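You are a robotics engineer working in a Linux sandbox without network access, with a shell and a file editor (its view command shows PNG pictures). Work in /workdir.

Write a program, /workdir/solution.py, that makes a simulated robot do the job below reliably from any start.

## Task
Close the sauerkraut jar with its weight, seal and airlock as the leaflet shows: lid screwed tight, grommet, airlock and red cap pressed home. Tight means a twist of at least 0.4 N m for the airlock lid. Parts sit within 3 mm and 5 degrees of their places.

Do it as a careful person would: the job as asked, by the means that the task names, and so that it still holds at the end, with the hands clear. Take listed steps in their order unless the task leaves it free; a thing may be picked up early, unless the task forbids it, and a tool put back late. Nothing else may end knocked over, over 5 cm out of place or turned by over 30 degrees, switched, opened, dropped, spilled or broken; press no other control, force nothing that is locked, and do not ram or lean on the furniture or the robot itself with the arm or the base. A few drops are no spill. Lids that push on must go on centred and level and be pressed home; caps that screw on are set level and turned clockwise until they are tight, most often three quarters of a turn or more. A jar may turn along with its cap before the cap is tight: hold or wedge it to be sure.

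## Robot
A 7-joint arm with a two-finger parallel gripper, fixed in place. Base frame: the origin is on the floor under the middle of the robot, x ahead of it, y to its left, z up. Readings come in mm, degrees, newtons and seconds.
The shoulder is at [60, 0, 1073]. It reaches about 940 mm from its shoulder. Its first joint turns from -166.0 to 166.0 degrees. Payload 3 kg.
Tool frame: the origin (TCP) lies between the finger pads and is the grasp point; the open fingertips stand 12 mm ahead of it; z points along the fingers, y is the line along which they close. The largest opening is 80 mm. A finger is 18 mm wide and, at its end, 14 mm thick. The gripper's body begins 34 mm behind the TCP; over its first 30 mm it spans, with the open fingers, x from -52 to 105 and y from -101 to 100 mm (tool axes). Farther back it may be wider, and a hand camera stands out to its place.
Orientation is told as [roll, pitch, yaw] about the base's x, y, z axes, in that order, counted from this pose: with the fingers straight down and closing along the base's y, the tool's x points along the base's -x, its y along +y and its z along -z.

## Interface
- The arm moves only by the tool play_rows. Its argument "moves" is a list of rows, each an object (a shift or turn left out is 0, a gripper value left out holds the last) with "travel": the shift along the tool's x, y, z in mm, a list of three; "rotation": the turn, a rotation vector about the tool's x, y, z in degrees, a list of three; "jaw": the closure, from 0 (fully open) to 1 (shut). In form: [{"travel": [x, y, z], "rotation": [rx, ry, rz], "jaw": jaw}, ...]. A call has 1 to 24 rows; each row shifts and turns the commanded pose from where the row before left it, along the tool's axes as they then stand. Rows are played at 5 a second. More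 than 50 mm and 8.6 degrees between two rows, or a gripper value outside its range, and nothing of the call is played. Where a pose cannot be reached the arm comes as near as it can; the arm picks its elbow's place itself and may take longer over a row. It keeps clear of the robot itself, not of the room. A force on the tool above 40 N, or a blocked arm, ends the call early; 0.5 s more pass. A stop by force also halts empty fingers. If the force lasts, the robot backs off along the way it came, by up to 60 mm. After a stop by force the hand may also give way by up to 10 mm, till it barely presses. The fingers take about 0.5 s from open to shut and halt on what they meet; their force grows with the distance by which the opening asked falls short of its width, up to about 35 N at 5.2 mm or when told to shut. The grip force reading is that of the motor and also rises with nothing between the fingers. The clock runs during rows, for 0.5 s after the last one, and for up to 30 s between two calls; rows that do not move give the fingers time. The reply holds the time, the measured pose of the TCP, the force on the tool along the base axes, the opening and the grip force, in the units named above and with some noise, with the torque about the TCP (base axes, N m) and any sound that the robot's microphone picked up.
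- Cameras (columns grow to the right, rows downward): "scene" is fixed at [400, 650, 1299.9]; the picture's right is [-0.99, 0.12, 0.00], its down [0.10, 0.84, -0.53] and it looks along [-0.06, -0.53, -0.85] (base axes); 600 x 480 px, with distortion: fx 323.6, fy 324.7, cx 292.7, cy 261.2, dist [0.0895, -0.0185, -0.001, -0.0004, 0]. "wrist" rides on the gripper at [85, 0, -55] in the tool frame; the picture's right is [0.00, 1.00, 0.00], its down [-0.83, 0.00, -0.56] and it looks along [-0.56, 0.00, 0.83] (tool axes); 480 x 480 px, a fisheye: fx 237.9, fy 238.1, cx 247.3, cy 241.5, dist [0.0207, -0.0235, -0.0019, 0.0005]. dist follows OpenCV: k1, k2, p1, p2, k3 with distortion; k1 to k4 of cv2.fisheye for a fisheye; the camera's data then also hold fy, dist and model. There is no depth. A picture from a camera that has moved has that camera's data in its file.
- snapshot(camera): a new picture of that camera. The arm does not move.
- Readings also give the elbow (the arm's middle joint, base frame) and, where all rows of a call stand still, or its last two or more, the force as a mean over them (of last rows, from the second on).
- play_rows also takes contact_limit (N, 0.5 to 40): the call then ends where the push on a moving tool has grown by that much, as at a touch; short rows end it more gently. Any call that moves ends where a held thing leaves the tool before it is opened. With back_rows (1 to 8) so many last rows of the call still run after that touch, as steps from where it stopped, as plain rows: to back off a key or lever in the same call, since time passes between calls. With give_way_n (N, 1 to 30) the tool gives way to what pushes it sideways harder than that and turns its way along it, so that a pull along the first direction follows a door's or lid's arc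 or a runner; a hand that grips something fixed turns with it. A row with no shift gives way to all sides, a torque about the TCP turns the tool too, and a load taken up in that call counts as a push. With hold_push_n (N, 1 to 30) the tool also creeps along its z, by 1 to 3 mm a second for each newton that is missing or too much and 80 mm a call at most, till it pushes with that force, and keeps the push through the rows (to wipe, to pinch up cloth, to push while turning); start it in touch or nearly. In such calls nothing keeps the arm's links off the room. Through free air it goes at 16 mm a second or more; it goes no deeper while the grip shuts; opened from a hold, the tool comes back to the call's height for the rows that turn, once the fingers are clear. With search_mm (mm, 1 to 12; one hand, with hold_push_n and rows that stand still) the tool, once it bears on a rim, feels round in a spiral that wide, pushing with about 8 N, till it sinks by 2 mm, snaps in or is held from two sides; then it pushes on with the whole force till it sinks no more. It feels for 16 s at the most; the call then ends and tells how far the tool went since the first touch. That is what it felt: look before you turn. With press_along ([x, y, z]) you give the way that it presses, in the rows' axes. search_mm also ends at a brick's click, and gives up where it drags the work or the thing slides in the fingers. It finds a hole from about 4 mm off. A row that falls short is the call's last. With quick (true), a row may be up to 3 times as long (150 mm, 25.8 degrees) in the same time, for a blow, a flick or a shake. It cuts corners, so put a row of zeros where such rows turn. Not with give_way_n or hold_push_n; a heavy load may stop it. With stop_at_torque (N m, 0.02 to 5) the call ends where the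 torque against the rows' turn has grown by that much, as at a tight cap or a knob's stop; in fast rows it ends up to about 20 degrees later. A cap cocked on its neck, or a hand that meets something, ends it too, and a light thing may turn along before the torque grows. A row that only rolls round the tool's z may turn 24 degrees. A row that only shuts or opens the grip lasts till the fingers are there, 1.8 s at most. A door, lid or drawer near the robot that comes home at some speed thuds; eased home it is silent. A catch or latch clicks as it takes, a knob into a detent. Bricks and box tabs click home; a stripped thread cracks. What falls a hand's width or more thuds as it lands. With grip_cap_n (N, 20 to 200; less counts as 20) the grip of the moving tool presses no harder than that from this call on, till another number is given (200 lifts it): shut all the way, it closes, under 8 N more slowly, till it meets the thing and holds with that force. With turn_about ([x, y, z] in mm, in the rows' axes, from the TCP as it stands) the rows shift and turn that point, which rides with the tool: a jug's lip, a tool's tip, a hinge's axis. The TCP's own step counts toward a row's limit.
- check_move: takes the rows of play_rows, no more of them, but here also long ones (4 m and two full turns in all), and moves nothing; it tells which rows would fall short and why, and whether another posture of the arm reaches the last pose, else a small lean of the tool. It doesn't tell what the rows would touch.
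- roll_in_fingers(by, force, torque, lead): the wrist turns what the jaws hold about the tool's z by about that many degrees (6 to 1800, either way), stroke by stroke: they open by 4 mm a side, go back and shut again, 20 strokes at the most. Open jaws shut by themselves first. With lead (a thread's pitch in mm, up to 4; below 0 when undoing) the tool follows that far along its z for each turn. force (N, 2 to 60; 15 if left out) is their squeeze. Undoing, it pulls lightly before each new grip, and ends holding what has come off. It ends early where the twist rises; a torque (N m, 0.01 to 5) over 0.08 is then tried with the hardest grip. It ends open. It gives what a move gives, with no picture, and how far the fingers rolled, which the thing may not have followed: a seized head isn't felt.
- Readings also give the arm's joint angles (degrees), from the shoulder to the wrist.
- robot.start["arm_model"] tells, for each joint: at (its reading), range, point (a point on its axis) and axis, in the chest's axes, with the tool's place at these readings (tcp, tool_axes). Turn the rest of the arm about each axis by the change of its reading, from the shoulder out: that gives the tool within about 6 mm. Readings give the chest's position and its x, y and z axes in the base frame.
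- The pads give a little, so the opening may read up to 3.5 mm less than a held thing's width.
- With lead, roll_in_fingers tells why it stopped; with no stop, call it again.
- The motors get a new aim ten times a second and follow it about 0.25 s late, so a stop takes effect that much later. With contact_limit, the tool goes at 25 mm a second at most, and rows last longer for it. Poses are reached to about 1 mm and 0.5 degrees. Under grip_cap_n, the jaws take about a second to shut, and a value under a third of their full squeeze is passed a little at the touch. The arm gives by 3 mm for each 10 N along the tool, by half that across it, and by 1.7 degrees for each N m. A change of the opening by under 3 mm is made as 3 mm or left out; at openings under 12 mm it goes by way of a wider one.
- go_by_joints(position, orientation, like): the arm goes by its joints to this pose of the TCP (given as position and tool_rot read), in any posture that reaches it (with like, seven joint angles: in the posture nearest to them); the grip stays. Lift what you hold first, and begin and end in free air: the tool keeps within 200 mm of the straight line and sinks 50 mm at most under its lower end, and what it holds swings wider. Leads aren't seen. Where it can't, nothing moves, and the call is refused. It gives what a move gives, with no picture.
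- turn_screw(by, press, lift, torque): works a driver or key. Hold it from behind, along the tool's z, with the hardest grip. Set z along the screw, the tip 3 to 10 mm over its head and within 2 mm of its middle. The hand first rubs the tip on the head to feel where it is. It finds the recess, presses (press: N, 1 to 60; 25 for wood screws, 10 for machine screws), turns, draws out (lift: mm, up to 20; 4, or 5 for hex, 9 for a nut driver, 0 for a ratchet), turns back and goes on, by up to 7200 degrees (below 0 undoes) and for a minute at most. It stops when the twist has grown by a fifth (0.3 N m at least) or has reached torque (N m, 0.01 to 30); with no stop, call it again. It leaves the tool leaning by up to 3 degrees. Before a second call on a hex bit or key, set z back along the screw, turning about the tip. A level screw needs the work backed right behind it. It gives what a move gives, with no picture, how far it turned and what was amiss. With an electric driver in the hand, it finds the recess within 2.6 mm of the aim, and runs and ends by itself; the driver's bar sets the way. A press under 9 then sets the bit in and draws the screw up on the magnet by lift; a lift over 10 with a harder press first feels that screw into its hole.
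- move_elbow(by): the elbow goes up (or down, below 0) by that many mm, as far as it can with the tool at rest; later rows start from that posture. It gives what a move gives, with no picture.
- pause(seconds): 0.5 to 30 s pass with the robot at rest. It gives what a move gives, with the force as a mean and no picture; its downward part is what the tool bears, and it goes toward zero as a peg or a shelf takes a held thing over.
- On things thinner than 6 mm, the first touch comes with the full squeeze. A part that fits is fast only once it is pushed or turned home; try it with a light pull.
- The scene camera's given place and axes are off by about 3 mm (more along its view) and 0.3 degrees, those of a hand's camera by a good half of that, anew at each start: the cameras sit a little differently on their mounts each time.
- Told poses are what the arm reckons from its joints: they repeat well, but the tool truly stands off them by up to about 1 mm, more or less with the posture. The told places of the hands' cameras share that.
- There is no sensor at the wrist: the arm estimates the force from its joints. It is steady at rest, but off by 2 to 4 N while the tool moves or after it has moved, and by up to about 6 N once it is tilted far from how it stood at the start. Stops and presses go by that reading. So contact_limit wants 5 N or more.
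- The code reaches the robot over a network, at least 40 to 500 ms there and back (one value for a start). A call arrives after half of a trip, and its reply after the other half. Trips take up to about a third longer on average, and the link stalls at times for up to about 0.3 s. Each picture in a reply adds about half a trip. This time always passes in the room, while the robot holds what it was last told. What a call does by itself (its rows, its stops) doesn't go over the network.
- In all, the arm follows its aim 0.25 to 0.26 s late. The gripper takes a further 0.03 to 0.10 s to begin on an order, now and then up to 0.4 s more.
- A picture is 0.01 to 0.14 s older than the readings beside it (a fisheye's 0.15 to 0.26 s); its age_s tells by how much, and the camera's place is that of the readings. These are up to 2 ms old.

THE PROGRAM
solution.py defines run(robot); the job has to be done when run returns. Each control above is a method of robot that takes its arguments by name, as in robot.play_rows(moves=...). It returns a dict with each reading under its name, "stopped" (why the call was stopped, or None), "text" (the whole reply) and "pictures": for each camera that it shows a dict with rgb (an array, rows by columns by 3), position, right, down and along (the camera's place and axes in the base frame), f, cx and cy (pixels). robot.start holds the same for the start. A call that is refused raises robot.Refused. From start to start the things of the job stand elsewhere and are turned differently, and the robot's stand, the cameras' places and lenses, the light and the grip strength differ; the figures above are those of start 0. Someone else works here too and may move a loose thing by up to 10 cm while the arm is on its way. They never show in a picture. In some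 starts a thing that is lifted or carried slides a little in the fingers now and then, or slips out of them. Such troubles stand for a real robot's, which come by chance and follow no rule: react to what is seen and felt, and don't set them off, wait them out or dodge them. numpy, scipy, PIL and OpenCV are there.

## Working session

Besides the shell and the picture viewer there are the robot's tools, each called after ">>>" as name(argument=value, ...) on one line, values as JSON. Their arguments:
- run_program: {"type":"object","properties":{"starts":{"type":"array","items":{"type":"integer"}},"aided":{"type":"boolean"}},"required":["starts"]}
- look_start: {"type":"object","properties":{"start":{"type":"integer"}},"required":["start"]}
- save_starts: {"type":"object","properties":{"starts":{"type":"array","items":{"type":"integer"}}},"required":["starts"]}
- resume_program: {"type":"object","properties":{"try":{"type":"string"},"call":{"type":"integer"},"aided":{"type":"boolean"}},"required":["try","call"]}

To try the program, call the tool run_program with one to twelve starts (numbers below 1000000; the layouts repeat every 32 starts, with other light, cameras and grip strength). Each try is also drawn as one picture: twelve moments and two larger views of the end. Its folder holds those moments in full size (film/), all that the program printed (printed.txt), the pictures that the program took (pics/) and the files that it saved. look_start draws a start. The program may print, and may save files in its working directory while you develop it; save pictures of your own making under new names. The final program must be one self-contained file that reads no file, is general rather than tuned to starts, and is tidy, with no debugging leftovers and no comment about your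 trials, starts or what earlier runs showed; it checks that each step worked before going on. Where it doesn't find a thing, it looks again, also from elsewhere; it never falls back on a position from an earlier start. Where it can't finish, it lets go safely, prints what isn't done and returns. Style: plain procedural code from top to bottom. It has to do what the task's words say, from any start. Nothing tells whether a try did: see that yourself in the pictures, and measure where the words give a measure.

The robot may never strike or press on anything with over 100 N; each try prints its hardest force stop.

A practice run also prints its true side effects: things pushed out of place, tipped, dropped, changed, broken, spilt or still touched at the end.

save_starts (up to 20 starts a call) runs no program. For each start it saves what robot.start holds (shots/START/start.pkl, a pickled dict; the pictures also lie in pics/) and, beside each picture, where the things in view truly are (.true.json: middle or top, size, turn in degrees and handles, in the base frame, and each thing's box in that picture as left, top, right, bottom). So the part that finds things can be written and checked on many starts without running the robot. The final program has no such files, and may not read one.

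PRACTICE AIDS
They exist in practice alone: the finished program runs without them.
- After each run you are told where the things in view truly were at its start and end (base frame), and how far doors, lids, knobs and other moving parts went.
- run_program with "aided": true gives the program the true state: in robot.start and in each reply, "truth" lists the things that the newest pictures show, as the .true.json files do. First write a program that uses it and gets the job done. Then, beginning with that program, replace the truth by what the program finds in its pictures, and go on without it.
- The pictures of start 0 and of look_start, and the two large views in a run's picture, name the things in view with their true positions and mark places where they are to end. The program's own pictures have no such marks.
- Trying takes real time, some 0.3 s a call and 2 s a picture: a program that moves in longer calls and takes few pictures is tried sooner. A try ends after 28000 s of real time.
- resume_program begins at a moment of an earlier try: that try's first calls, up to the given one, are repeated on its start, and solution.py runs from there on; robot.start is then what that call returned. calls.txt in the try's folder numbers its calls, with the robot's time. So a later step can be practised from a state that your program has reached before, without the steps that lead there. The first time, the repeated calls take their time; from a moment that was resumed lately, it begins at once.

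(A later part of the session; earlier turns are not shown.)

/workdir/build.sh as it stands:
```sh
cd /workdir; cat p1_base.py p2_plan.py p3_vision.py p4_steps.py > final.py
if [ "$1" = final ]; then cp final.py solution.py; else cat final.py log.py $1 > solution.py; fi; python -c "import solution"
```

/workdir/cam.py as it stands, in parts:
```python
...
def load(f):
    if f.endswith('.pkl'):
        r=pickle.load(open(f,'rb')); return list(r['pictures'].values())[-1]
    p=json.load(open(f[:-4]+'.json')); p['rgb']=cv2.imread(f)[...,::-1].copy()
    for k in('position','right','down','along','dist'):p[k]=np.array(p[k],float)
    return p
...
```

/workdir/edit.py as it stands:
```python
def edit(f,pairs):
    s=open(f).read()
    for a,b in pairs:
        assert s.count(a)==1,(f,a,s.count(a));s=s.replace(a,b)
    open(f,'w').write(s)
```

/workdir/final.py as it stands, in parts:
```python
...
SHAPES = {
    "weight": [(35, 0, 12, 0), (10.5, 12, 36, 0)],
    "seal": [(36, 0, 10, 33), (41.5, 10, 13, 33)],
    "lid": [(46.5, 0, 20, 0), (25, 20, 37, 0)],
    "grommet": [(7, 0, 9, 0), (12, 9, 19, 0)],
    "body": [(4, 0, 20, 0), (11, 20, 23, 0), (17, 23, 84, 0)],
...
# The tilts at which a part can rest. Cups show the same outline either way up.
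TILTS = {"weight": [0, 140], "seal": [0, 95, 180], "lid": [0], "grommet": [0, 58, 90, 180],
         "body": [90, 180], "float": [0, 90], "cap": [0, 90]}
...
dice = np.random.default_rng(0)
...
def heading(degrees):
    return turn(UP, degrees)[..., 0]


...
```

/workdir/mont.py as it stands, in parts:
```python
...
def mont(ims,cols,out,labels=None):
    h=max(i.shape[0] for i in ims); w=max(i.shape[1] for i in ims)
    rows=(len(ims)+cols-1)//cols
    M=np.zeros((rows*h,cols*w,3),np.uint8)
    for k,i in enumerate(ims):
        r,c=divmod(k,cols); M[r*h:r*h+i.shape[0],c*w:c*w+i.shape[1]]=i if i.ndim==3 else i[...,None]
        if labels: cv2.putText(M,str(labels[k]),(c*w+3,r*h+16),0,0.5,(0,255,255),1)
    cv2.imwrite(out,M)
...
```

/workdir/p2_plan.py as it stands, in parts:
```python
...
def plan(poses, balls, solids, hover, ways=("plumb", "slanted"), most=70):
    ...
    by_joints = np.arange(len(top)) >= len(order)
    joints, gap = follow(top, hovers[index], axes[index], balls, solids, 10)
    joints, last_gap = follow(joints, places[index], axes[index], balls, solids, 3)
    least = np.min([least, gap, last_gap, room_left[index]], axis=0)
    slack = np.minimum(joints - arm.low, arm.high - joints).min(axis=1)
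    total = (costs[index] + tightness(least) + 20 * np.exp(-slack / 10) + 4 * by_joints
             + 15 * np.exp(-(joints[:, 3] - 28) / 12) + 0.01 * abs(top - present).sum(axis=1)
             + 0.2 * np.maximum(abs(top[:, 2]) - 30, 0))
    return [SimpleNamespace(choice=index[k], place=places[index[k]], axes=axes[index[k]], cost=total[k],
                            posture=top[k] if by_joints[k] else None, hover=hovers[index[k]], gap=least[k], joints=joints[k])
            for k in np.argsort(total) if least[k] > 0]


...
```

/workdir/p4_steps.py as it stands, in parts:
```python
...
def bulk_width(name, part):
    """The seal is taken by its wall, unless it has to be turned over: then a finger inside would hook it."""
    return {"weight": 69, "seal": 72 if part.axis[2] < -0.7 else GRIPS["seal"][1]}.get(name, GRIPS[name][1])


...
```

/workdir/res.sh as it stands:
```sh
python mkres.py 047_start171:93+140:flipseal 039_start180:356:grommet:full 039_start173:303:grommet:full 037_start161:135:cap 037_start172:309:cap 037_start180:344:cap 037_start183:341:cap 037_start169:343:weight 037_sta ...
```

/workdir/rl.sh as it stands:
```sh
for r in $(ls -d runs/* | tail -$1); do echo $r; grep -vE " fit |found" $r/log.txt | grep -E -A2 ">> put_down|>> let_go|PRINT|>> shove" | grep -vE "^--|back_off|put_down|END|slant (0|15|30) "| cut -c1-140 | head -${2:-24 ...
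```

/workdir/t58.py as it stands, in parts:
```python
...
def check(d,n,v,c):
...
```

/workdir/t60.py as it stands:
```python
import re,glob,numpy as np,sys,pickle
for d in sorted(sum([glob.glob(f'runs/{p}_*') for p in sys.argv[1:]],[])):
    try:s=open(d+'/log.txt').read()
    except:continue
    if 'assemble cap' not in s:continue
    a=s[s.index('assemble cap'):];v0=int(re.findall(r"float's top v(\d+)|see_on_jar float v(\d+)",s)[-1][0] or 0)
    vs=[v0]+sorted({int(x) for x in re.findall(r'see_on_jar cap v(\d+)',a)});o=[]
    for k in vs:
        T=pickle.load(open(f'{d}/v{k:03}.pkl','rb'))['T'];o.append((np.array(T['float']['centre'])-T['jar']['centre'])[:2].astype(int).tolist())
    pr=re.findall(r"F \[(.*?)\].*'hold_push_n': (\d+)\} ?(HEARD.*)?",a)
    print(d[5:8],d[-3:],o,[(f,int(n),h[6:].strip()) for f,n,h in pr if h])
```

```bash
cd /workdir && sed -i 's/TILTS = {"weight": \[0, 140\]/TILTS = {"weight": [0, 90, 140]/' p1_base.py && awk 'length>120 {print FILENAME": "FNR": "$0}' p[1-4]_*.py; python -m pyflakes final.py 2>&1 | head; sed -n 172,215p p4_steps.py
```

```text
p2_plan.py: 215:                             posture=top[k] if by_joints[k] else None, hover=hovers[index[k]], gap=least[k], joints=joints[k])
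p3_vision.py: 207:             step = np.linalg.solve(slopes.T * weight @ slopes + np.eye(7), slopes.T * weight @ offset - change * ([1] * 6 + [0]))
p4_steps.py: 233:     core = np.array([[*(part.foot + height * part.axis), radius] for radius, *ends, _ in SHAPES[name] for height in ends])
p4_steps.py: 242:             found.append((path[-1], far / 8 + 2.5 * max(25 - np.sort(there)[-4:].mean(), 0) + rolling * abs(heading(side)[1])))
python3.13: No module named pyflakes
def wrong_tilt(name, uprightness):
    """How far a part is from the way it lies best: the body flat, all others upright."""
    return abs(np.degrees(np.arccos(np.clip(uprightness, -1, 1))) - 90 * (name == "body"))


def tilt_left(name, part, places, axes):
    """For each grip, how near the hand can bring the part to its best tilt with the part on the table."""
    balls, left = hand_balls(80), []
    for lean in range(-90, 91, 5):
        up = tool_axes(0, lean)[2]
        height = (axes @ up * places).sum(axis=1) - lowest(name, part, axes @ up)
        lacking = (balls[:, 3] - balls[:, :3] @ up).max() - height
        left.append(wrong_tilt(name, axes @ up @ part.axis) + np.maximum(lacking, 0))
    return np.min(left, axis=0)


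def bulk_width(name, part):
    """The seal is taken by its wall, unless it has to be turned over: then a finger inside would hook it."""
    return {"weight": 69, "seal": 72 if part.axis[2] < -0.7 else GRIPS["seal"][1]}.get(name, GRIPS[name][1])


def rough_grips(name, part, opening, shifts):
    """Random poses for taking a part by its bulk, only to set it down better."""
    yaw, lean, roll, shift = dice.uniform(-1, 1, (4, 20000, 1)) * np.reshape([180, 55, 15, 8], (4, 1, 1))
    axes = tool_axes(yaw, lean) @ turn([1, 0, 0], roll)
    across, along = axes[:, :, 1], axes[:, :, 2]
    bulk = part.foot + np.mean(max(OUTLINES[name])[1:3]) * part.axis
    places = bulk + 37 * (bulk_width(name, part) < 10) * across + shift * np.cross(UP, across)
    floor = TABLE + (4.5 if bulk_width(name, part) > 70 else 1.5)
    places[:, 2] = np.maximum(places[:, 2], floor + abs(axes[:, 2]) @ [9, opening / 2 + 14, 12])
    too_deep = np.maximum((along * places).sum(axis=1) - lowest(name, part, along) - 30, 0)
    places -= too_deep[:, None] * along
    askew = abs(across @ part.axis) * (0.2 if name == "grommet" else 1)
    costs = 3 * np.maximum(tilt_left(name, part, places, axes), 30) + 0.3 * angle_between(along, -part.axis)
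    costs += 3 * too_deep + 100 * askew + 2 * abs(roll[:, 0]) + abs(shift[:, 0])
    return [(places[k], axes[k], costs[k]) for k in np.flatnonzero(askew < 0.2)]


def ways_to_grip(name, part, kind):
    """Routes to a kind of grip on the part, each with the opening that it allows; the best first."""
    width = bulk_width(name, part) if kind is rough_grips else GRIPS[name][1]
    shift, found = 14 if name == "body" else 4, []
    for opening, shifts, extra in ((min(width + 18, 80), [0], 0), (width + 7, [0, -shift, shift], 15)):
        for route in plan(kind(name, part, opening, shifts), hand_balls(opening), obstacles(name), 45):
```

```bash
cd /workdir && cat > tmp/e10.py <<'E'
import sys;sys.path.insert(0,'/workdir')
from edit import edit
edit('p2_plan.py',[
("""    return [SimpleNamespace(choice=index[k], place=places[index[k]], axes=axes[index[k]], cost=total[k],
                            posture=top[k] if by_joints[k] else None, hover=hovers[index[k]], gap=least[k], joints=joints[k])
""","""    return [SimpleNamespace(choice=index[k], place=places[index[k]], axes=axes[index[k]], hover=hovers[index[k]],
                            posture=top[k] if by_joints[k] else None, joints=joints[k], gap=least[k], cost=total[k])
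"""),
])
edit('p3_vision.py',[
("""            step = np.linalg.solve(slopes.T * weight @ slopes + np.eye(7), slopes.T * weight @ offset - change * ([1] * 6 + [0]))
        change[:6] += step[:6]
""","""            step = np.linalg.solve(slopes.T * weight @ slopes + np.eye(7), slopes.T * weight @ offset - change)
        change[:6] += step[:6]
"""),
])
edit('p4_steps.py',[
("""    core = np.array([[*(part.foot + height * part.axis), radius] for radius, *ends, _ in SHAPES[name] for height in ends])
""","""    core = np.array([[*(part.foot + end * part.axis), radius] for radius, *ends, _ in SHAPES[name] for end in ends])
"""),
("""            found.append((path[-1], far / 8 + 2.5 * max(25 - np.sort(there)[-4:].mean(), 0) + rolling * abs(heading(side)[1])))
""","""            cramped = max(25 - np.sort(there)[-4:].mean(), 0)
            found.append((path[-1], far / 8 + 2.5 * cramped + rolling * abs(heading(side)[1])))
"""),
("""    yaw, lean, roll, shift = dice.uniform(-1, 1, (4, 20000, 1)) * np.reshape([180, 55, 15, 8], (4, 1, 1))
""","""    width = bulk_width(name, part)
    spans = [180, 55, 15, max(min(width / 5, 8), 2 * max(shifts))]
    yaw, lean, roll, shift = dice.uniform(-1, 1, (4, 20000, 1)) * np.reshape(spans, (4, 1, 1))
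"""),
("""37 * (bulk_width(name, part) < 10) * across""","""37 * (width < 10) * across"""),
("""(4.5 if bulk_width(name, part) > 70 else 1.5)""","""(4.5 if width > 70 else 1.5)"""),
("2 * abs(roll[:, 0]) + abs(shift[:, 0])","2 * abs(roll[:, 0]) + 1.5 * abs(shift[:, 0])"),
])
E
python tmp/e10.py; awk 'length>120 {print FILENAME": "FNR}' p[1-4]_*.py; sed -i 's/037_start169:343:weight/051_start169:343+37:weight/' res.sh; sh res.sh
```

```text
(no output)
```

>>> resume_program(try="051_start169", call=380, aided=true)

```text
start 169: the program ran to its end; ended at 1542 s after 453 calls; force stops 0; side effects: none; picture: runs/054_start169/film.png
truly, at the start (base frame, mm): glass pickling weight middle [637.0, 149.0, 758.0], turned 85.0 degrees; jar seal middle [749.0, 252.0, 746.0], turned -46.0 degrees; airlock float middle [759.0, 42.0, 765.0], turned 7.0 degrees; airlock lid middle [596.0, -163.0, 758.0], turned -128.0 degrees; rubber grommet middle [780.0, -129.0, 749.0], turned -19.0 degrees; airlock body middle [723.0, -234.0, 757.0], turned 34.0 degrees; airlock cap middle [448.0, 323.0, 746.0], turned 40.0 degrees; sauerkraut jar middle [645.0, 0.0, 832.0], turned -90.0 degrees
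truly, at the end (base frame, mm): glass pickling weight middle [517.0, -309.0, 775.0], turned -180.0 degrees; jar seal middle [688.0, 89.0, 768.0], turned 54.0 degrees; airlock float middle [783.0, 206.0, 751.0], turned -60.0 degrees; airlock lid middle [713.0, -161.0, 758.0], turned -89.0 degrees; rubber grommet middle [780.0, -129.0, 749.0], turned -19.0 degrees; airlock body middle [723.0, -234.0, 757.0], turned 34.0 degrees; airlock cap middle [510.0, 211.0, 746.0], turned 41.0 degrees; sauerkraut jar middle [645.0, 0.0, 832.0], turned -90.0 degrees
Trouble with the weight: the weight is nowhere to be seen
Trouble with the weight: the weight is nowhere to be seen
Trouble with the weight: the weight is nowhere to be seen
Trouble with the weight: the weight is nowhere to be seen
Trouble with the weight: the weight is nowhere to be seen
```

>>> resume_program(try="037_start183", call=490, aided=true)

```text
start 183: the program ran to its end; ended at 1380 s after 275 calls; force stops 0; side effects: none; picture: runs/055_start183/film.png
truly, at the start (base frame, mm): glass pickling weight middle [589.0, 603.0, 758.0], turned 117.0 degrees; jar seal middle [293.0, 605.0, 746.0], turned 87.0 degrees; airlock float middle [390.0, 669.0, 765.0], turned 10.0 degrees; airlock lid middle [638.0, 272.0, 758.0], turned 57.0 degrees; rubber grommet middle [643.0, 548.0, 749.0], turned -152.0 degrees; airlock body middle [632.0, 451.0, 757.0], turned -60.0 degrees; airlock cap middle [232.0, 396.0, 746.0], turned 6.0 degrees; sauerkraut jar middle [491.0, 421.0, 832.0], turned -45.0 degrees
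truly, at the end (base frame, mm): glass pickling weight middle [625.0, 31.0, 775.0], turned 119.0 degrees; jar seal middle [404.0, 526.0, 746.0], turned 68.0 degrees; airlock float middle [241.0, 604.0, 751.0], turned -89.0 degrees; airlock lid middle [591.0, 315.0, 758.0], turned 10.0 degrees; rubber grommet middle [689.0, 545.0, 750.0], turned 176.0 degrees; airlock body middle [632.0, 451.0, 757.0], turned -60.0 degrees; airlock cap middle [538.0, 649.0, 747.0], turned -168.0 degrees
Trouble with the weight: the weight has moved
Trouble with the weight: the weight is nowhere to be seen
Trouble with the weight: the weight is nowhere to be seen
```

```bash
cd /workdir && sh rl.sh 2 12; for r in $(ls -d runs/* | tail -2); do grep -E "shut|found" $r/log.txt | head -5| cut -c1-120; done
```

```text
runs/054_start169
[103 897s] PRINT Trouble with the weight: the weight is nowhere to be seen
[190 1055s] PRINT Trouble with the weight: the weight is nowhere to be seen
[277 1218s] PRINT Trouble with the weight: the weight is nowhere to be seen
[364 1377s] PRINT Trouble with the weight: the weight is nowhere to be seen
[451 1534s] PRINT Trouble with the weight: the weight is nowhere to be seen
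runs/055_start183
[30 928s]  plan 1.9s n=146 cost 595 gap 7 slant 35 joints False [  4.  48.  -7.  91.  21.  75. -164.]
[34 942s] >> let_go weight foot [ 145.8 -391.5  37.4] err [-2.8 0.7 -1.1] tilt 107.7/108 true [ 134 -384 773]
[35 944s]  . [635.9 29.6 773. ] F [ 2.1 2.5 -3.5] Tz 0.23 79.7 [ 111 -370 758] 180  
[36 946s]  . [673.3  8.4 834.2] F [ 4.4 3.7 -4.7] Tz 0.26 79.7 [ 111 -370 758] 180  
[56 986s] PRINT Trouble with the weight: the weight has moved
[83 1038s]  plan 1.9s n=133 cost 307 gap 12 slant 35 joints False [ 39.  36. -33. 127. 118.  30. -126.]
[87 1050s]  . [611.7 33.4 784.9] F [-0.4 1. -0.5] Tz -0.25 68.8 [ 131 -382 775] 92  STOP row 3: the force on the tool changed by as much as 
[87 1050s] >> let_go weight foot [ 116.8 -389.3  34. ] err [-1.6 -0.7 10.1] tilt 51.9/92 true [ 131 -382 775]
[88 1051s]  . [612.  34.1 784.9] F [ 0.2 1.1 -0.3] Tz -0.22 80.0 [ 132 -386 775] 90  
[89 1053s]  . [574.9 12.8 846.3] F [-1.  2.8 -1.2] Tz -0.18 80.0 [ 134 -390 775] 90  
[187 1226s] PRINT Trouble with the weight: the weight is nowhere to be seen
[273 1373s] PRINT Trouble with the weight: the weight is nowhere to be seen
[16 738s]  found v3 weight 0.25 [ 518. -309. 774.] err [ 1. -0.3 -1.3] tilt 96.1/90
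[34 766s]  found v7 weight 0.39 [ 516. -310. 775.] err [-0.6 -0.5 -0.3] tilt 90.0/90
[45 791s]  found v9 weight 0.26 [ 517. -309. 774.] err [ 0.2 0.2 -1. ] tilt 95.4/90
[63 815s]  found v13 weight 0.47 [ 517. -309. 774.] err [ 0.1 0.4 -0.9] tilt 90.0/90
[74 841s]  found v15 weight 0.26 [ 517. -309. 774.] err [ 0.1 0. -0.7] tilt 95.6/90
[16 897s]  found v3 weight 0.83 [557. 492. 759.] err [-2.4 -0.6 -2.1] tilt 140.0/140
[25 921s]  shut 69.4 45.5
[49 968s]  found v7 weight 0.59 [610. 52. 757.] err [ 7.6 1. -1. ] tilt 140.0/180
[69 1009s]  found v10 weight 0.36 [593. 55. 760.] err [-9.5 4.1 1.8] tilt 140.0/180
[78 1031s]  shut 68.8 44.2
```

```bash
cd /workdir && cat t58.py | head -50
```

```text
from off import *
import re,glob,sys
def check(d,n,v,c):
    V=[loadview(f'{d}/v{k:03}.pkl') for k in(v-1,v)]
    ss=sorted(glob.glob(d+'/s[0-9]*.pkl'));st=pickle.load(open(ss[0],'rb'));room.maps,room.cloth=st[1],st[2]
    t=V[1].T[n];t0=time.time()
    p=find_parts([n],V,np.linalg.norm(map_points(0)-c,axis=-1)<170).get(n)
    if p is None:print(d[-3:],n,'NONE',t['tilt'],t['centre']);return
    sc=p.score
    if n in CUPS:p=open_end_as_foot(n,p,V)
    e=np.linalg.norm(middle(n,p)-t['centre']);a=angle_between(p.axis,UP)
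    if e>2.5 or abs(a-t['tilt'])>6 or sys.argv[1]=='d':print(d[-3:],n,f'{sc:.2f} err {e:.1f} tilt {a:.0f}/{t["tilt"]} {time.time()-t0:.1f}s','BAD' if e>3 or abs(a-t['tilt'])>10 else '',flush=True)
if sys.argv[1]=='d':
    for d,n,v,c,tilt,yaw in sorted(pickle.load(open('tmp/drops.pkl','rb')),key=lambda r:(r[1],r[4])):
        if tilt>5 and c[2]<800:check(d,n,v,c)
else:
    k=0
    for d in sorted(glob.glob('runs/02[89]_*')):
        s=open(d+'/log.txt').read()
        for n in('weight','grommet','float','cap'):
            m=re.findall(r'found v(\d+) '+n+r' \S+ \[(.*?)\]',s)
            if m:check(d,n,int(m[-1][0]),np.array(m[-1][1].split(),float));k+=1
    print(k,'checked')
```

```bash
cd /workdir && grep -n "^TILTS" -A1 p1_base.py && grep -n "0.33" p4_steps.py && ls runs | tail -3 && wc -c solution.py final.py && (OMP_NUM_THREADS=1 timeout 280 python t58.py d 2>&1 | grep -E "weight|seal|BAD|NONE" > tmp/d0.txt & OMP_NUM_THREADS=1 timeout 280 python t58.py n > tmp/n0.txt 2>&1; wait); cat tmp/d0.txt; echo; cat tmp/n0.txt
```

```text
41:TILTS = {"weight": [0, 90, 140], "seal": [0, 95, 180], "lid": [0], "grommet": [0, 58, 90, 180],
42-         "body": [90, 180], "float": [0, 90], "cap": [0, 90]}
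111:        if part is None or part.score < 0.33:
053_start173
054_start169
055_start183
3261350 solution.py
  64703 final.py
3326053 total
180 grommet 0.16 err 100.0 tilt 58/180 3.5s BAD
169 lid NONE 142 [798.0, -203.0, 770.0]
161 lid 0.03 err 1.5 tilt 0/180 0.4s BAD
172 lid 0.03 err 1.5 tilt 0/180 0.5s BAD
178 lid 0.03 err 21.8 tilt 0/180 0.4s BAD
169 seal 0.82 err 1.1 tilt 14/14 0.8s 
178 seal 0.90 err 45.2 tilt 0/68 0.9s BAD
161 weight 0.89 err 4.8 tilt 6/9 1.0s BAD
169 weight 0.60 err 1.9 tilt 140/140 0.9s 
183 weight 0.85 err 3.5 tilt 140/140 0.9s BAD

184 weight 0.76 err 2.9 tilt 0/0 0.9s 
75 checked
```

```bash
cd /workdir && sed -i 's/"weight": \[0, 90, 140\]/"weight": [0, 90, 140, 180]/' p1_base.py && sh build.sh && cat > t62.py <<'E'
import sys;sys.argv=['x','q']
exec(open('t58.py').read().split("if sys.argv[1]=='d':\n    for")[0].replace("sys.argv[1]=='d'","True"))
for d,v,c in(('runs/055_start183',7,[602,51,758]),('runs/055_start183',10,[602,51,758]),('runs/055_start183',3,[559,493,761]),('runs/054_start169',3,[517,-309,775]),('runs/054_start169',9,[517,-309,775]),('runs/051_start169',3,[637,149,758])):
    check(d,'weight',v,np.array(c,float))
E
(OMP_NUM_THREADS=1 timeout 280 python t62.py > tmp/d0.txt 2>&1 & OMP_NUM_THREADS=1 timeout 400 python t58.py n > tmp/n0.txt 2>&1; wait); cat tmp/d0.txt; echo; cat tmp/n0.txt
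python -c "
import pickle,mont
ims=[pickle.load(open(f'runs/054_start169/v{k:03}.pkl','rb'))['pictures']['wrist']['rgb'][100:380,100:380,::-1] for k in (2,3)]
mont.mont(ims,2,'tmp/m.png')"
```

```text
183 weight 0.70 err 3.5 tilt 180/180 1.1s BAD
183 weight 0.62 err 3.8 tilt 180/180 1.2s BAD
183 weight 0.83 err 3.2 tilt 140/140 1.0s BAD
169 weight 0.25 err 1.7 tilt 96/90 1.2s 
169 weight 0.26 err 1.0 tilt 95/90 1.0s 
169 weight 0.61 err 12.7 tilt 180/0 1.2s BAD

184 weight 0.76 err 2.9 tilt 0/0 0.9s 
75 checked
```

View /workdir/tmp/m.png

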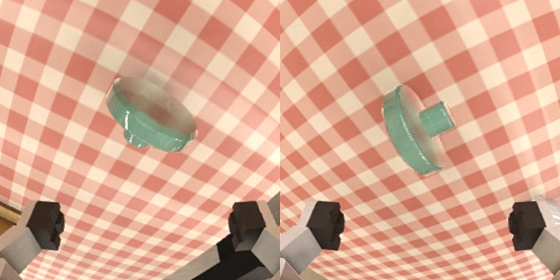

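```bash
cd /workdir && python - <<'E'
from edit import edit
edit('p4_steps.py',[("part is None or part.score < 0.33:","part is None or part.score < (0.22 if name == \"weight\" else 0.33):")])
E
sh res.sh
```

```text
(no output)
```

>>> resume_program(try="037_start183", call=490, aided=true)

```text
start 183: the program ran to its end; ended at 1063 s after 98 calls; force stops 0; side effects: kj weight is still touched; picture: runs/056_start183/film.png
truly, at the start (base frame, mm): glass pickling weight middle [589.0, 603.0, 758.0], turned 117.0 degrees; jar seal middle [293.0, 605.0, 746.0], turned 87.0 degrees; airlock float middle [390.0, 669.0, 765.0], turned 10.0 degrees; airlock lid middle [638.0, 272.0, 758.0], turned 57.0 degrees; rubber grommet middle [643.0, 548.0, 749.0], turned -152.0 degrees; airlock body middle [632.0, 451.0, 757.0], turned -60.0 degrees; airlock cap middle [232.0, 396.0, 746.0], turned 6.0 degrees; sauerkraut jar middle [491.0, 421.0, 832.0], turned -45.0 degrees
truly, at the end (base frame, mm): glass pickling weight middle [619.0, 30.0, 802.0], turned -120.0 degrees; jar seal middle [404.0, 526.0, 746.0], turned 68.0 degrees; airlock float middle [241.0, 604.0, 751.0], turned -89.0 degrees; airlock cap middle [538.0, 649.0, 747.0], turned -168.0 degrees; sauerkraut jar middle [491.0, 421.0, 832.0], turned -45.0 degrees
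GOT weight err [-0.5  0.3  1.1] tilt 0.1/0 [-0.  0. -1.]
```

```bash
cd /workdir && sh rl.sh 1 18; for r in $(ls -d runs/* | tail -1); do grep -E "shut|found" $r/log.txt | head -10| cut -c1-120; done
```

```text
runs/056_start183
[31 931s]  plan 2.2s n=119 cost 506 gap 3 slant 65 joints False [ 7. 63. -27. 79. 61. 106. 21.]
[36 946s] >> let_go weight foot [ 140.7 -398.5  35.3] err [-2.  1.6 0.9] tilt 87.9/88 true [ 134 -385 775]
[37 948s]  . [631.  23.6 770.9] F [ 4.  4.3 -5.5] Tz 0.5 79.7 [ 138 -382 775] 90  
[38 950s]  . [664.8 -35. 802.1] F [ 3.8 5. -6. ] Tz 0.57 79.7 [ 140 -382 775] 90  
[69 1014s] >> let_go weight foot [ 130.2 -389.4  13.7] err [0.4 0.3 0.3] tilt 23.1/23 true [ 130 -383 770]
[70 1015s]  . [621.5 35.4 762.4] F [ 1.7 2.4 -1.4] Tz 0.02 80.0 [ 128 -390 758] 0  
[71 1017s]  . [621.2 -2.3 827.2] F [ 1.8 3. -4.1] Tz -0.11 80.0 [ 128 -390 758] 0  
[98 1062s] PRINT GOT weight err [-0.5 0.3 1.1] tilt 0.1/0 [-0. 0. -1.]
[16 896s]  found v3 weight 0.84 [557. 492. 759.] err [-2. -0.6 -2.1] tilt 140.0/140
[26 924s]  shut 69.8 45.1
[51 974s]  found v7 weight 0.23 [631. 40. 774.] err [ 0.4 0.9 -0.8] tilt 90.0/90
[60 994s]  shut 69.1 45.5
[84 1040s]  found v11 weight 0.73 [619. 31. 759.] err [-0.5 -0.3 0.9] tilt 0.0/0
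[93 1058s]  shut 21.1 45.0
```

```bash
cd /workdir && sed -i 's/(0.22 if name == "weight" else 0.33)/(0.2 if name == "weight" else 0.33)/' p4_steps.py && sh build.sh
```

```text
(no output)
```

>>> run_program(starts=[226,238,220,227,203,200,201,202,204,205,207,208], aided=true)

```text
start 226: the program ran to its end; ended at 857 s after 540 calls; force stops 0; side effects: none; picture: runs/057_start226/film.png
truly, at the start (base frame, mm): glass pickling weight middle [234.0, 489.0, 758.0], turned -85.0 degrees; jar seal middle [651.0, 554.0, 746.0], turned -59.0 degrees; airlock float middle [390.0, 312.0, 765.0], turned 95.0 degrees; airlock lid middle [868.0, 325.0, 758.0], turned -138.0 degrees; rubber grommet middle [601.0, 581.0, 750.0], turned -46.0 degrees; airlock body middle [653.0, 304.0, 757.0], turned 114.0 degrees; airlock cap middle [291.0, 630.0, 746.0], turned 75.0 degrees
truly, at the end (base frame, mm): glass pickling weight middle [489.0, 422.0, 884.0], turned -100.0 degrees; airlock lid middle [491.0, 421.0, 921.0], turned -29.0 degrees; airlock body middle [491.0, 421.0, 974.0], turned -95.0 degrees; airlock cap middle [491.0, 421.0, 1013.0], turned 45.0 degrees; sauerkraut jar middle [491.0, 421.0, 832.0], turned -50.0 degrees
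The jar is closed

start 238: the program ran to its end; ended at 811 s after 475 calls; force stops 0; side effects: none; picture: runs/057_start238/film.png
truly, at the start (base frame, mm): glass pickling weight middle [8.0, 681.0, 758.0], turned -169.0 degrees; jar seal middle [143.0, 551.0, 746.0], turned -59.0 degrees; airlock float middle [243.0, 770.0, 765.0], turned -74.0 degrees; airlock lid middle [362.0, 796.0, 758.0], turned 176.0 degrees; rubber grommet middle [237.0, 631.0, 749.0], turned -41.0 degrees; airlock body middle [500.0, 652.0, 757.0], turned -166.0 degrees; airlock cap middle [171.0, 797.0, 746.0], turned -91.0 degrees
truly, at the end (base frame, mm): airlock lid middle [350.0, 645.0, 921.0], turned -44.0 degrees; airlock body middle [350.0, 645.0, 974.0], turned 162.0 degrees; airlock cap middle [350.0, 645.0, 1013.0], turned -121.0 degrees; sauerkraut jar middle [350.0, 645.0, 832.0], turned -5.0 degrees
The jar is closed

start 220: the program ran to its end; ended at 1282 s after 754 calls; force stops 0; side effects: none; picture: runs/057_start220/film.png
truly, at the start (base frame, mm): glass pickling weight middle [802.0, 235.0, 758.0], turned 98.0 degrees; jar seal middle [751.0, 80.0, 746.0], turned -132.0 degrees; airlock float middle [457.0, 376.0, 765.0], turned 81.0 degrees; airlock lid middle [554.0, -92.0, 758.0], turned -14.0 degrees; rubber grommet middle [721.0, 169.0, 749.0], turned -170.0 degrees; airlock body middle [659.0, -76.0, 757.0], turned -84.0 degrees; airlock cap middle [684.0, 351.0, 746.0], turned 68.0 degrees; sauerkraut jar middle [595.0, 100.0, 832.0], turned -90.0 degrees; drying block middle [795.0, -60.0, 752.0], turned -90.0 degrees
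truly, at the end (base frame, mm): glass pickling weight middle [594.0, 100.0, 884.0], turned 82.0 degrees; airlock lid middle [595.0, 100.0, 921.0], turned 168.0 degrees; rubber grommet middle [595.0, 100.0, 940.0], turned 168.0 degrees; airlock body middle [595.0, 100.0, 974.0], turned -66.0 degrees; airlock cap middle [595.0, 100.0, 1013.0], turned 83.0 degrees; sauerkraut jar middle [595.0, 100.0, 832.0], turned -95.0 degrees
Trouble with the weight: stopped in row 6: the held thing left the tool; the commanded pose is now the measure
Trouble with the float: stopped in row 6: the held thing left the tool; the commanded pose is now the measured
Trouble with the float: the fingers missed the float
Trouble with the float: stopped in row 3: the held thing left the tool; the commanded pose is now the measured
Trouble with the float: the fingers missed the float
The jar is closed

start 227: the program ran to its end; ended at 986 s after 556 calls; force stops 0; side effects: none; picture: runs/057_start227/film.png
truly, at the start (base frame, mm): glass pickling weight middle [712.0, 412.0, 758.0], turned -155.0 degrees; jar seal middle [479.0, 425.0, 746.0], turned -128.0 degrees; airlock float middle [826.0, 107.0, 765.0], turned -133.0 degrees; airlock lid middle [644.0, -5.0, 758.0], turned -128.0 degrees; rubber grommet middle [813.0, -104.0, 749.0], turned -8.0 degrees; airlock body middle [801.0, 20.0, 757.0], turned 55.0 degrees; airlock cap middle [491.0, 277.0, 746.0], turned -122.0 degrees; sauerkraut jar middle [695.0, 150.0, 832.0], turned -90.0 degrees
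truly, at the end (base frame, mm): glass pickling weight middle [696.0, 148.0, 884.0], turned -175.0 degrees; airlock lid middle [695.0, 150.0, 921.0], turned 56.0 degrees; rubber grommet middle [695.0, 150.0, 940.0], turned -148.0 degrees; airlock body middle [695.0, 150.0, 974.0], turned -95.0 degrees; airlock cap middle [695.0, 150.0, 1013.0], turned -152.0 degrees; sauerkraut jar middle [695.0, 150.0, 832.0], turned -95.0 degrees
Trouble with the grommet: stopped in row 1: the held thing left the tool; the commanded pose is now the measur
The jar is closed

start 203: the program ran to its end; ended at 920 s after 539 calls; force stops 0; side effects: none; picture: runs/057_start203/film.png
truly, at the start (base frame, mm): glass pickling weight middle [471.0, 451.0, 758.0], turned 31.0 degrees; jar seal middle [737.0, 443.0, 746.0], turned 40.0 degrees; airlock float middle [631.0, 510.0, 765.0], turned -11.0 degrees; airlock lid middle [632.0, 36.0, 758.0], turned 179.0 degrees; rubber grommet middle [819.0, 49.0, 749.0], turned 68.0 degrees; airlock body middle [654.0, 157.0, 757.0], turned 41.0 degrees; airlock cap middle [564.0, 448.0, 746.0], turned -150.0 degrees; sauerkraut jar middle [595.0, 300.0, 832.0], turned -90.0 degrees
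truly, at the end (base frame, mm): glass pickling weight middle [595.0, 301.0, 884.0], turned 11.0 degrees; airlock lid middle [595.0, 300.0, 921.0], turned 18.0 degrees; rubber grommet middle [595.0, 300.0, 941.0], turned 93.0 degrees; airlock body middle [595.0, 300.0, 974.0], turned 162.0 degrees; airlock cap middle [595.0, 300.0, 1013.0], turned -165.0 degrees; sauerkraut jar middle [595.0, 300.0, 832.0], turned -94.0 degrees
The jar is closed

start 200: the program ran to its end; ended at 828 s after 476 calls; force stops 0; side effects: none; picture: runs/057_start200/film.png
truly, at the start (base frame, mm): glass pickling weight middle [486.0, 68.0, 758.0], turned -17.0 degrees; jar seal middle [708.0, 213.0, 746.0], turned 110.0 degrees; airlock float middle [586.0, 205.0, 765.0], turned 25.0 degrees; airlock lid middle [599.0, -197.0, 758.0], turned 94.0 degrees; rubber grommet middle [861.0, -145.0, 749.0], turned 27.0 degrees; airlock body middle [814.0, 63.0, 757.0], turned 119.0 degrees; airlock cap middle [374.0, 155.0, 746.0], turned -128.0 degrees; sauerkraut jar middle [595.0, 0.0, 832.0], turned -90.0 degrees
truly, at the end (base frame, mm): glass pickling weight middle [595.0, 0.0, 884.0], turned 55.0 degrees; airlock lid middle [595.0, 0.0, 921.0], turned -80.0 degrees; rubber grommet middle [595.0, 0.0, 941.0], turned -39.0 degrees; airlock body middle [595.0, 0.0, 974.0], turned -35.0 degrees; airlock cap middle [595.0, 0.0, 1013.0], turned 174.0 degrees; sauerkraut jar middle [595.0, 0.0, 832.0], turned -94.0 degrees
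The jar is closed

start 201: the program ran to its end; ended at 953 s after 527 calls; force stops 0; side effects: none; picture: runs/057_start201/film.png
truly, at the start (base frame, mm): glass pickling weight middle [637.0, 149.0, 758.0], turned 85.0 degrees; jar seal middle [749.0, 252.0, 746.0], turned -46.0 degrees; airlock float middle [759.0, 42.0, 765.0], turned 7.0 degrees; airlock lid middle [596.0, -163.0, 758.0], turned -128.0 degrees; rubber grommet middle [780.0, -129.0, 749.0], turned -19.0 degrees; airlock body middle [723.0, -234.0, 757.0], turned 34.0 degrees; airlock cap middle [448.0, 323.0, 746.0], turned 40.0 degrees; sauerkraut jar middle [645.0, 0.0, 832.0], turned -90.0 degrees
truly, at the end (base frame, mm): glass pickling weight middle [646.0, -1.0, 884.0], turned 54.0 degrees; airlock lid middle [645.0, 0.0, 921.0], turned 57.0 degrees; rubber grommet middle [645.0, 0.0, 941.0], turned -14.0 degrees; airlock body middle [645.0, 0.0, 974.0], turned 79.0 degrees; airlock cap middle [645.0, 0.0, 1013.0], turned -1.0 degrees; sauerkraut jar middle [645.0, 0.0, 832.0], turned -94.0 degrees
Trouble with the weight: the weight has moved
The jar is closed

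start 202: the program ran to its end; ended at 832 s after 495 calls; force stops 0; side effects: none; picture: runs/057_start202/film.png
truly, at the start (base frame, mm): glass pickling weight middle [178.0, 749.0, 758.0], turned 0.0 degrees; jar seal middle [369.0, 685.0, 746.0], turned -50.0 degrees; airlock float middle [301.0, 581.0, 765.0], turned 37.0 degrees; airlock lid middle [580.0, 246.0, 758.0], turned -65.0 degrees; rubber grommet middle [638.0, 597.0, 749.0], turned 37.0 degrees; airlock body middle [738.0, 359.0, 757.0], turned 43.0 degrees; airlock cap middle [246.0, 429.0, 746.0], turned -92.0 degrees; sauerkraut jar middle [421.0, 491.0, 832.0], turned -45.0 degrees
truly, at the end (base frame, mm): airlock lid middle [421.0, 491.0, 921.0], turned 134.0 degrees; airlock body middle [421.0, 491.0, 974.0], turned -30.0 degrees; airlock cap middle [421.0, 491.0, 1013.0], turned -92.0 degrees; sauerkraut jar middle [421.0, 491.0, 832.0], turned -50.0 degrees
The jar is closed

start 204: the program ran to its end; ended at 1050 s after 507 calls; force stops 0; side effects: none; picture: runs/057_start204/film.png
truly, at the start (base frame, mm): glass pickling weight middle [596.0, 369.0, 758.0], turned -170.0 degrees; jar seal middle [791.0, 367.0, 746.0], turned -167.0 degrees; airlock float middle [716.0, 108.0, 765.0], turned 86.0 degrees; airlock lid middle [651.0, -135.0, 758.0], turned 143.0 degrees; rubber grommet middle [810.0, 195.0, 749.0], turned -167.0 degrees; airlock body middle [672.0, 249.0, 757.0], turned 153.0 degrees; airlock cap middle [782.0, 86.0, 746.0], turned 80.0 degrees; sauerkraut jar middle [595.0, 50.0, 832.0], turned -90.0 degrees
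truly, at the end (base frame, mm): glass pickling weight middle [595.0, 50.0, 884.0], turned 155.0 degrees; airlock lid middle [595.0, 50.0, 921.0], turned -34.0 degrees; airlock body middle [595.0, 50.0, 974.0], turned 77.0 degrees; airlock cap middle [595.0, 50.0, 1013.0], turned 65.0 degrees; sauerkraut jar middle [595.0, 50.0, 832.0], turned -95.0 degrees
The jar is closed

start 205: the program ran to its end; ended at 820 s after 494 calls; force stops 0; side effects: none; picture: runs/057_start205/film.png
truly, at the start (base frame, mm): glass pickling weight middle [592.0, 240.0, 758.0], turned 88.0 degrees; jar seal middle [768.0, 60.0, 746.0], turned 131.0 degrees; airlock float middle [390.0, 134.0, 765.0], turned 67.0 degrees; airlock lid middle [665.0, -94.0, 758.0], turned 83.0 degrees; rubber grommet middle [768.0, 191.0, 749.0], turned -164.0 degrees; airlock body middle [698.0, -221.0, 757.0], turned -26.0 degrees; airlock cap middle [684.0, 283.0, 746.0], turned -114.0 degrees; sauerkraut jar middle [595.0, 50.0, 832.0], turned -90.0 degrees
truly, at the end (base frame, mm): glass pickling weight middle [596.0, 50.0, 884.0], turned 68.0 degrees; airlock lid middle [595.0, 50.0, 921.0], turned -92.0 degrees; rubber grommet middle [595.0, 50.0, 940.0], turned -170.0 degrees; airlock body middle [595.0, 50.0, 974.0], turned -85.0 degrees; airlock cap middle [595.0, 50.0, 1013.0], turned -128.0 degrees; sauerkraut jar middle [595.0, 50.0, 832.0], turned -95.0 degrees
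The jar is closed

start 207: the program ran to its end; ended at 827 s after 456 calls; force stops 0; side effects: none; picture: runs/057_start207/film.png
truly, at the start (base frame, mm): glass pickling weight middle [700.0, 337.0, 758.0], turned 92.0 degrees; jar seal middle [402.0, 236.0, 746.0], turned 73.0 degrees; airlock float middle [422.0, 466.0, 765.0], turned 166.0 degrees; airlock lid middle [527.0, -13.0, 758.0], turned 98.0 degrees; rubber grommet middle [633.0, 242.0, 749.0], turned 113.0 degrees; airlock body middle [725.0, 175.0, 757.0], turned -77.0 degrees; airlock cap middle [619.0, 353.0, 746.0], turned 4.0 degrees; sauerkraut jar middle [595.0, 150.0, 832.0], turned -90.0 degrees
truly, at the end (base frame, mm): glass pickling weight middle [596.0, 151.0, 884.0], turned 76.0 degrees; airlock lid middle [595.0, 150.0, 921.0], turned 16.0 degrees; rubber grommet middle [595.0, 150.0, 940.0], turned 40.0 degrees; airlock body middle [595.0, 150.0, 974.0], turned -91.0 degrees; airlock cap middle [595.0, 150.0, 1013.0], turned -10.0 degrees; sauerkraut jar middle [595.0, 150.0, 832.0], turned -92.0 degrees
The jar is closed

start 208: the program ran to its end; ended at 773 s after 472 calls; force stops 0; side effects: none; picture: runs/057_start208/film.png
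truly, at the start (base frame, mm): glass pickling weight middle [746.0, 169.0, 758.0], turned -142.0 degrees; jar seal middle [732.0, 295.0, 746.0], turned 164.0 degrees; airlock float middle [829.0, 308.0, 765.0], turned 165.0 degrees; airlock lid middle [591.0, -74.0, 758.0], turned -105.0 degrees; rubber grommet middle [864.0, -23.0, 749.0], turned 175.0 degrees; airlock body middle [790.0, 56.0, 757.0], turned -152.0 degrees; airlock cap middle [587.0, 346.0, 746.0], turned -95.0 degrees; sauerkraut jar middle [595.0, 100.0, 832.0], turned -90.0 degrees
truly, at the end (base frame, mm): glass pickling weight middle [595.0, 99.0, 884.0], turned -146.0 degrees; airlock lid middle [595.0, 100.0, 921.0], turned 79.0 degrees; rubber grommet middle [595.0, 100.0, 940.0], turned -171.0 degrees; airlock body middle [595.0, 100.0, 974.0], turned -62.0 degrees; airlock cap middle [595.0, 100.0, 1013.0], turned -125.0 degrees; sauerkraut jar middle [595.0, 100.0, 832.0], turned -95.0 degrees
The jar is closed
```

```bash
cd /workdir; for r in runs/057_*; do echo -n "${r: -3} "; grep END $r/log.txt | sed 's/.*snaps/snaps/; s/  */ /g' | cut -c1-175; grep " twist" $r/log.txt | awk '{printf "%s ", $NF}'; echo; done; OMP_NUM_THREADS=1 python t60.py runs/057_* 2>&1 | tail -14
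```

```text
200 snaps 3 weight[ 0 0 884]0 seal[ 0 0 912]0 float[ 0 0 983]0 lid[ 0 0 921]0 grommet[ 0 0 941]0 body[ 0 0 974]0 cap[ 0 0 1013]0
0.00 0.00 0.93 
201 snaps 3 weight[ 1 -1 884]0 seal[ 1 0 912]0 float[ 0 0 983]0 lid[ 0 0 921]0 grommet[ 0 0 941]0 body[ 0 0 974]0 cap[ 0 0 1013]0
0.00 0.00 1.05 
202 snaps 3 weight[ 0 0 884]0 seal[ 0 0 912]0 float[ 0 0 983]0 lid[ 0 0 921]0 grommet[ 0 0 941]0 body[ 0 0 974]0 cap[ 0 0 1013]0
0.00 0.34 0.85 
203 snaps 3 weight[ 0 1 884]0 seal[ -1 0 912]0 float[ 1 -1 983]0 lid[ 0 0 921]0 grommet[ 0 0 941]0 body[ 0 0 974]0 cap[ 0 0 1013]0
0.00 0.00 0.73 1.04 
204 snaps 3 weight[ 0 0 884]0 seal[ 0 0 912]0 float[ -1 -1 983]0 lid[ 0 0 921]0 grommet[ 0 0 941]0 body[ 0 0 974]0 cap[ 0 0 1013]0
0.00 0.00 0.76 0.78 
205 snaps 3 weight[ 1 0 884]0 seal[ 0 1 912]0 float[ 1 0 983]0 lid[ 0 0 921]0 grommet[ 0 0 940]0 body[ 0 0 974]0 cap[ 0 0 1013]0
0.26 0.00 1.07 
207 snaps 3 weight[ 1 1 884]0 seal[ 0 0 912]0 float[ -1 0 983]0 lid[ 0 0 921]0 grommet[ 0 0 940]0 body[ 0 0 974]0 cap[ 0 0 1013]0
0.00 0.00 0.81 
208 snaps 3 weight[ 0 -1 884]0 seal[ 0 0 912]0 float[ 0 0 983]0 lid[ 0 0 921]0 grommet[ 0 0 940]0 body[ 0 0 974]0 cap[ 0 0 1013]0
0.00 0.00 1.19 
220 snaps 3 weight[ -1 0 884]0 seal[ 0 -1 912]0 float[ 0 -1 983]0 lid[ 0 0 921]0 grommet[ 0 0 940]0 body[ 0 0 974]0 cap[ 0 0 1013]0
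0.00 0.00 1.14 
226 snaps 3 weight[ -2 1 884]0 seal[ 0 0 912]0 float[ 1 0 983]0 lid[ 0 0 921]0 grommet[ 0 0 940]0 body[ 0 0 974]0 cap[ 0 0 1013]0
0.00 0.00 0.73 0.78 
227 snaps 3 weight[ 1 -2 884]0 seal[ 0 -1 912]0 float[ 0 -1 983]0 lid[ 0 0 921]0 grommet[ 0 0 940]0 body[ 0 0 974]0 cap[ 0 0 1013]0
0.00 0.00 0.85 
238 snaps 3 weight[ 0 1 884]0 seal[ 1 0 912]0 float[ 2 0 983]0 lid[ 0 0 921]0 grommet[ 0 0 941]0 body[ 0 0 974]0 cap[ 0 0 1013]0
0.00 0.00 0.93 
```

```bash
cd /workdir && grep -E ">> (pick|put|let|shove|assemble)|PRINT|shut|thud|found v.* float|ends" runs/057_start220/log.txt | sed -n '/assemble float/,/assemble cap/p' | cut -c1-150; grep -B4 -A3 "left the tool" runs/057_start227/log.txt | cut -c1-170 | head -12
```

```text
[390 648s] >> assemble float
[402 671s]  found v57 float 0.84 [457. 377. 765.] err [-0.1 0.5 0.3] tilt 0.0/0
[402 671s]  ends float kept err [-0.1 0.5 0.3] tilt 0.0/0
[404 674s] >> pick float
[411 685s]  shut 21.1 34.6
[414 688s] >> put_on float
[417 694s]  . [ 545.2 199.6 1099.2] F [ 0.5 0.3 -0.5] Tz 0.09 0.0 [ 87 164 768] 40 HEARD thud STOP row 6: the held thing left the tool; the commanded 
[417 694s] PRINT Trouble with the float: stopped in row 6: the held thing left the tool; the commanded pose is now the measured one
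[429 713s]  found v61 float 0.94 [669. 265. 751.] err [0.3 0.3 0.1] tilt 90.0/90
[442 735s]  found v63 float 0.89 [669. 265. 751.] err [-0.3 0.4 -0.1] tilt 90.0/90
[455 760s]  ends float flipped err [-0.3 0.4 -0.1] tilt 90.0/90
[457 764s] >> pick float
[464 777s]  shut 0.0 27.7
[466 780s] PRINT Trouble with the float: the fingers missed the float
[479 806s]  found v68 float 0.88 [677. 261. 751.] err [0.6 0.3 0.5] tilt 90.0/89
[492 829s]  ends float flipped err [0.6 0.3 0.5] tilt 90.0/89
[494 832s] >> pick float
[501 846s]  shut 19.2 35.2
[504 849s] >> put_on float
[505 850s] PRINT Trouble with the float: stopped in row 3: the held thing left the tool; the commanded pose is now the measured one
[519 875s]  found v74 float 0.86 [664. 278. 751.] err [-0.3 0.4 -0.1] tilt 90.0/89
[532 900s]  ends float flipped err [-0.3 0.4 -0.1] tilt 90.0/89
[534 903s] >> pick float
[541 914s]  shut 0.0 27.5
[543 916s] PRINT Trouble with the float: the fingers missed the float
[556 939s]  found v79 float 0.81 [724. 271. 750.] err [-0.2 0.4 -0.5] tilt 90.0/89
[569 962s]  found v81 float 0.73 [724. 271. 750.] err [-0.4 0.4 -0.6] tilt 90.0/89
[582 990s]  ends float flipped err [-0.4 0.4 -0.6] tilt 90.0/89
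[584 993s] >> pick float
[591 1011s]  shut 21.1 34.9
[594 1014s] >> put_down float
[601 1032s] >> let_go float foot [ -9. -279.4  3.8] err [ 1.8 -2.3 -0.4] tilt 18.3/23 true [ -7 -284 768]
[616 1061s]  found v87 float 0.76 [ 585. -194. 751.] err [0.9 0.4 0.2] tilt 90.0/89
[629 1086s]  ends float flipped err [0.9 0.4 0.2] tilt 90.0/89
[631 1089s] >> pick float
[638 1100s]  shut 21.1 35.1
[641 1103s] >> put_on float
[652 1124s] >> let_go float foot [ 0.1  0.6 238. ] err [-0.  0.5 -0. ] tilt 0.1/1 true [  0  0 1003]
[686 1174s] >> assemble cap
[248 432s]  shut 13.0 44.3
[250 433s]  fit see_held grommet v37 score 0.28 moved [ 0. -0.1 -0.8] 0.1deg err [ 0.7 -1. -2.6] tilt 0.3/0
[251 436s] >> put_on grommet
[253 439s]  plan 0.5s n=64 cost 1 gap 40 slant 0 joints False [-10. 27. 26. 101. -14. 55. -99.]
[254 440s]  . [ 779.3 -90.3 1099.7] F [ 0.3 -0.7 0.9] Tz -0.15 0.0 [ 93 -291 749] 180 HEARD thud STOP row 1: the held thing left the tool; the commanded pose is 
[254 440s] PRINT Trouble with the grommet: stopped in row 1: the held thing left the tool; the commanded pose is now the measured one
[254 440s] >> back_off grommet
[256 443s]  plan 1.0s n=184 cost 14 gap 121 slant 0 joints False [-18. 46. 15. 82. -13. 53. -90.]
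[262 451s]  plan 1.6s n=176 cost 25 gap 87 slant 0 joints False [-4. 45. -4. 82. 4. 52. 51.]
```

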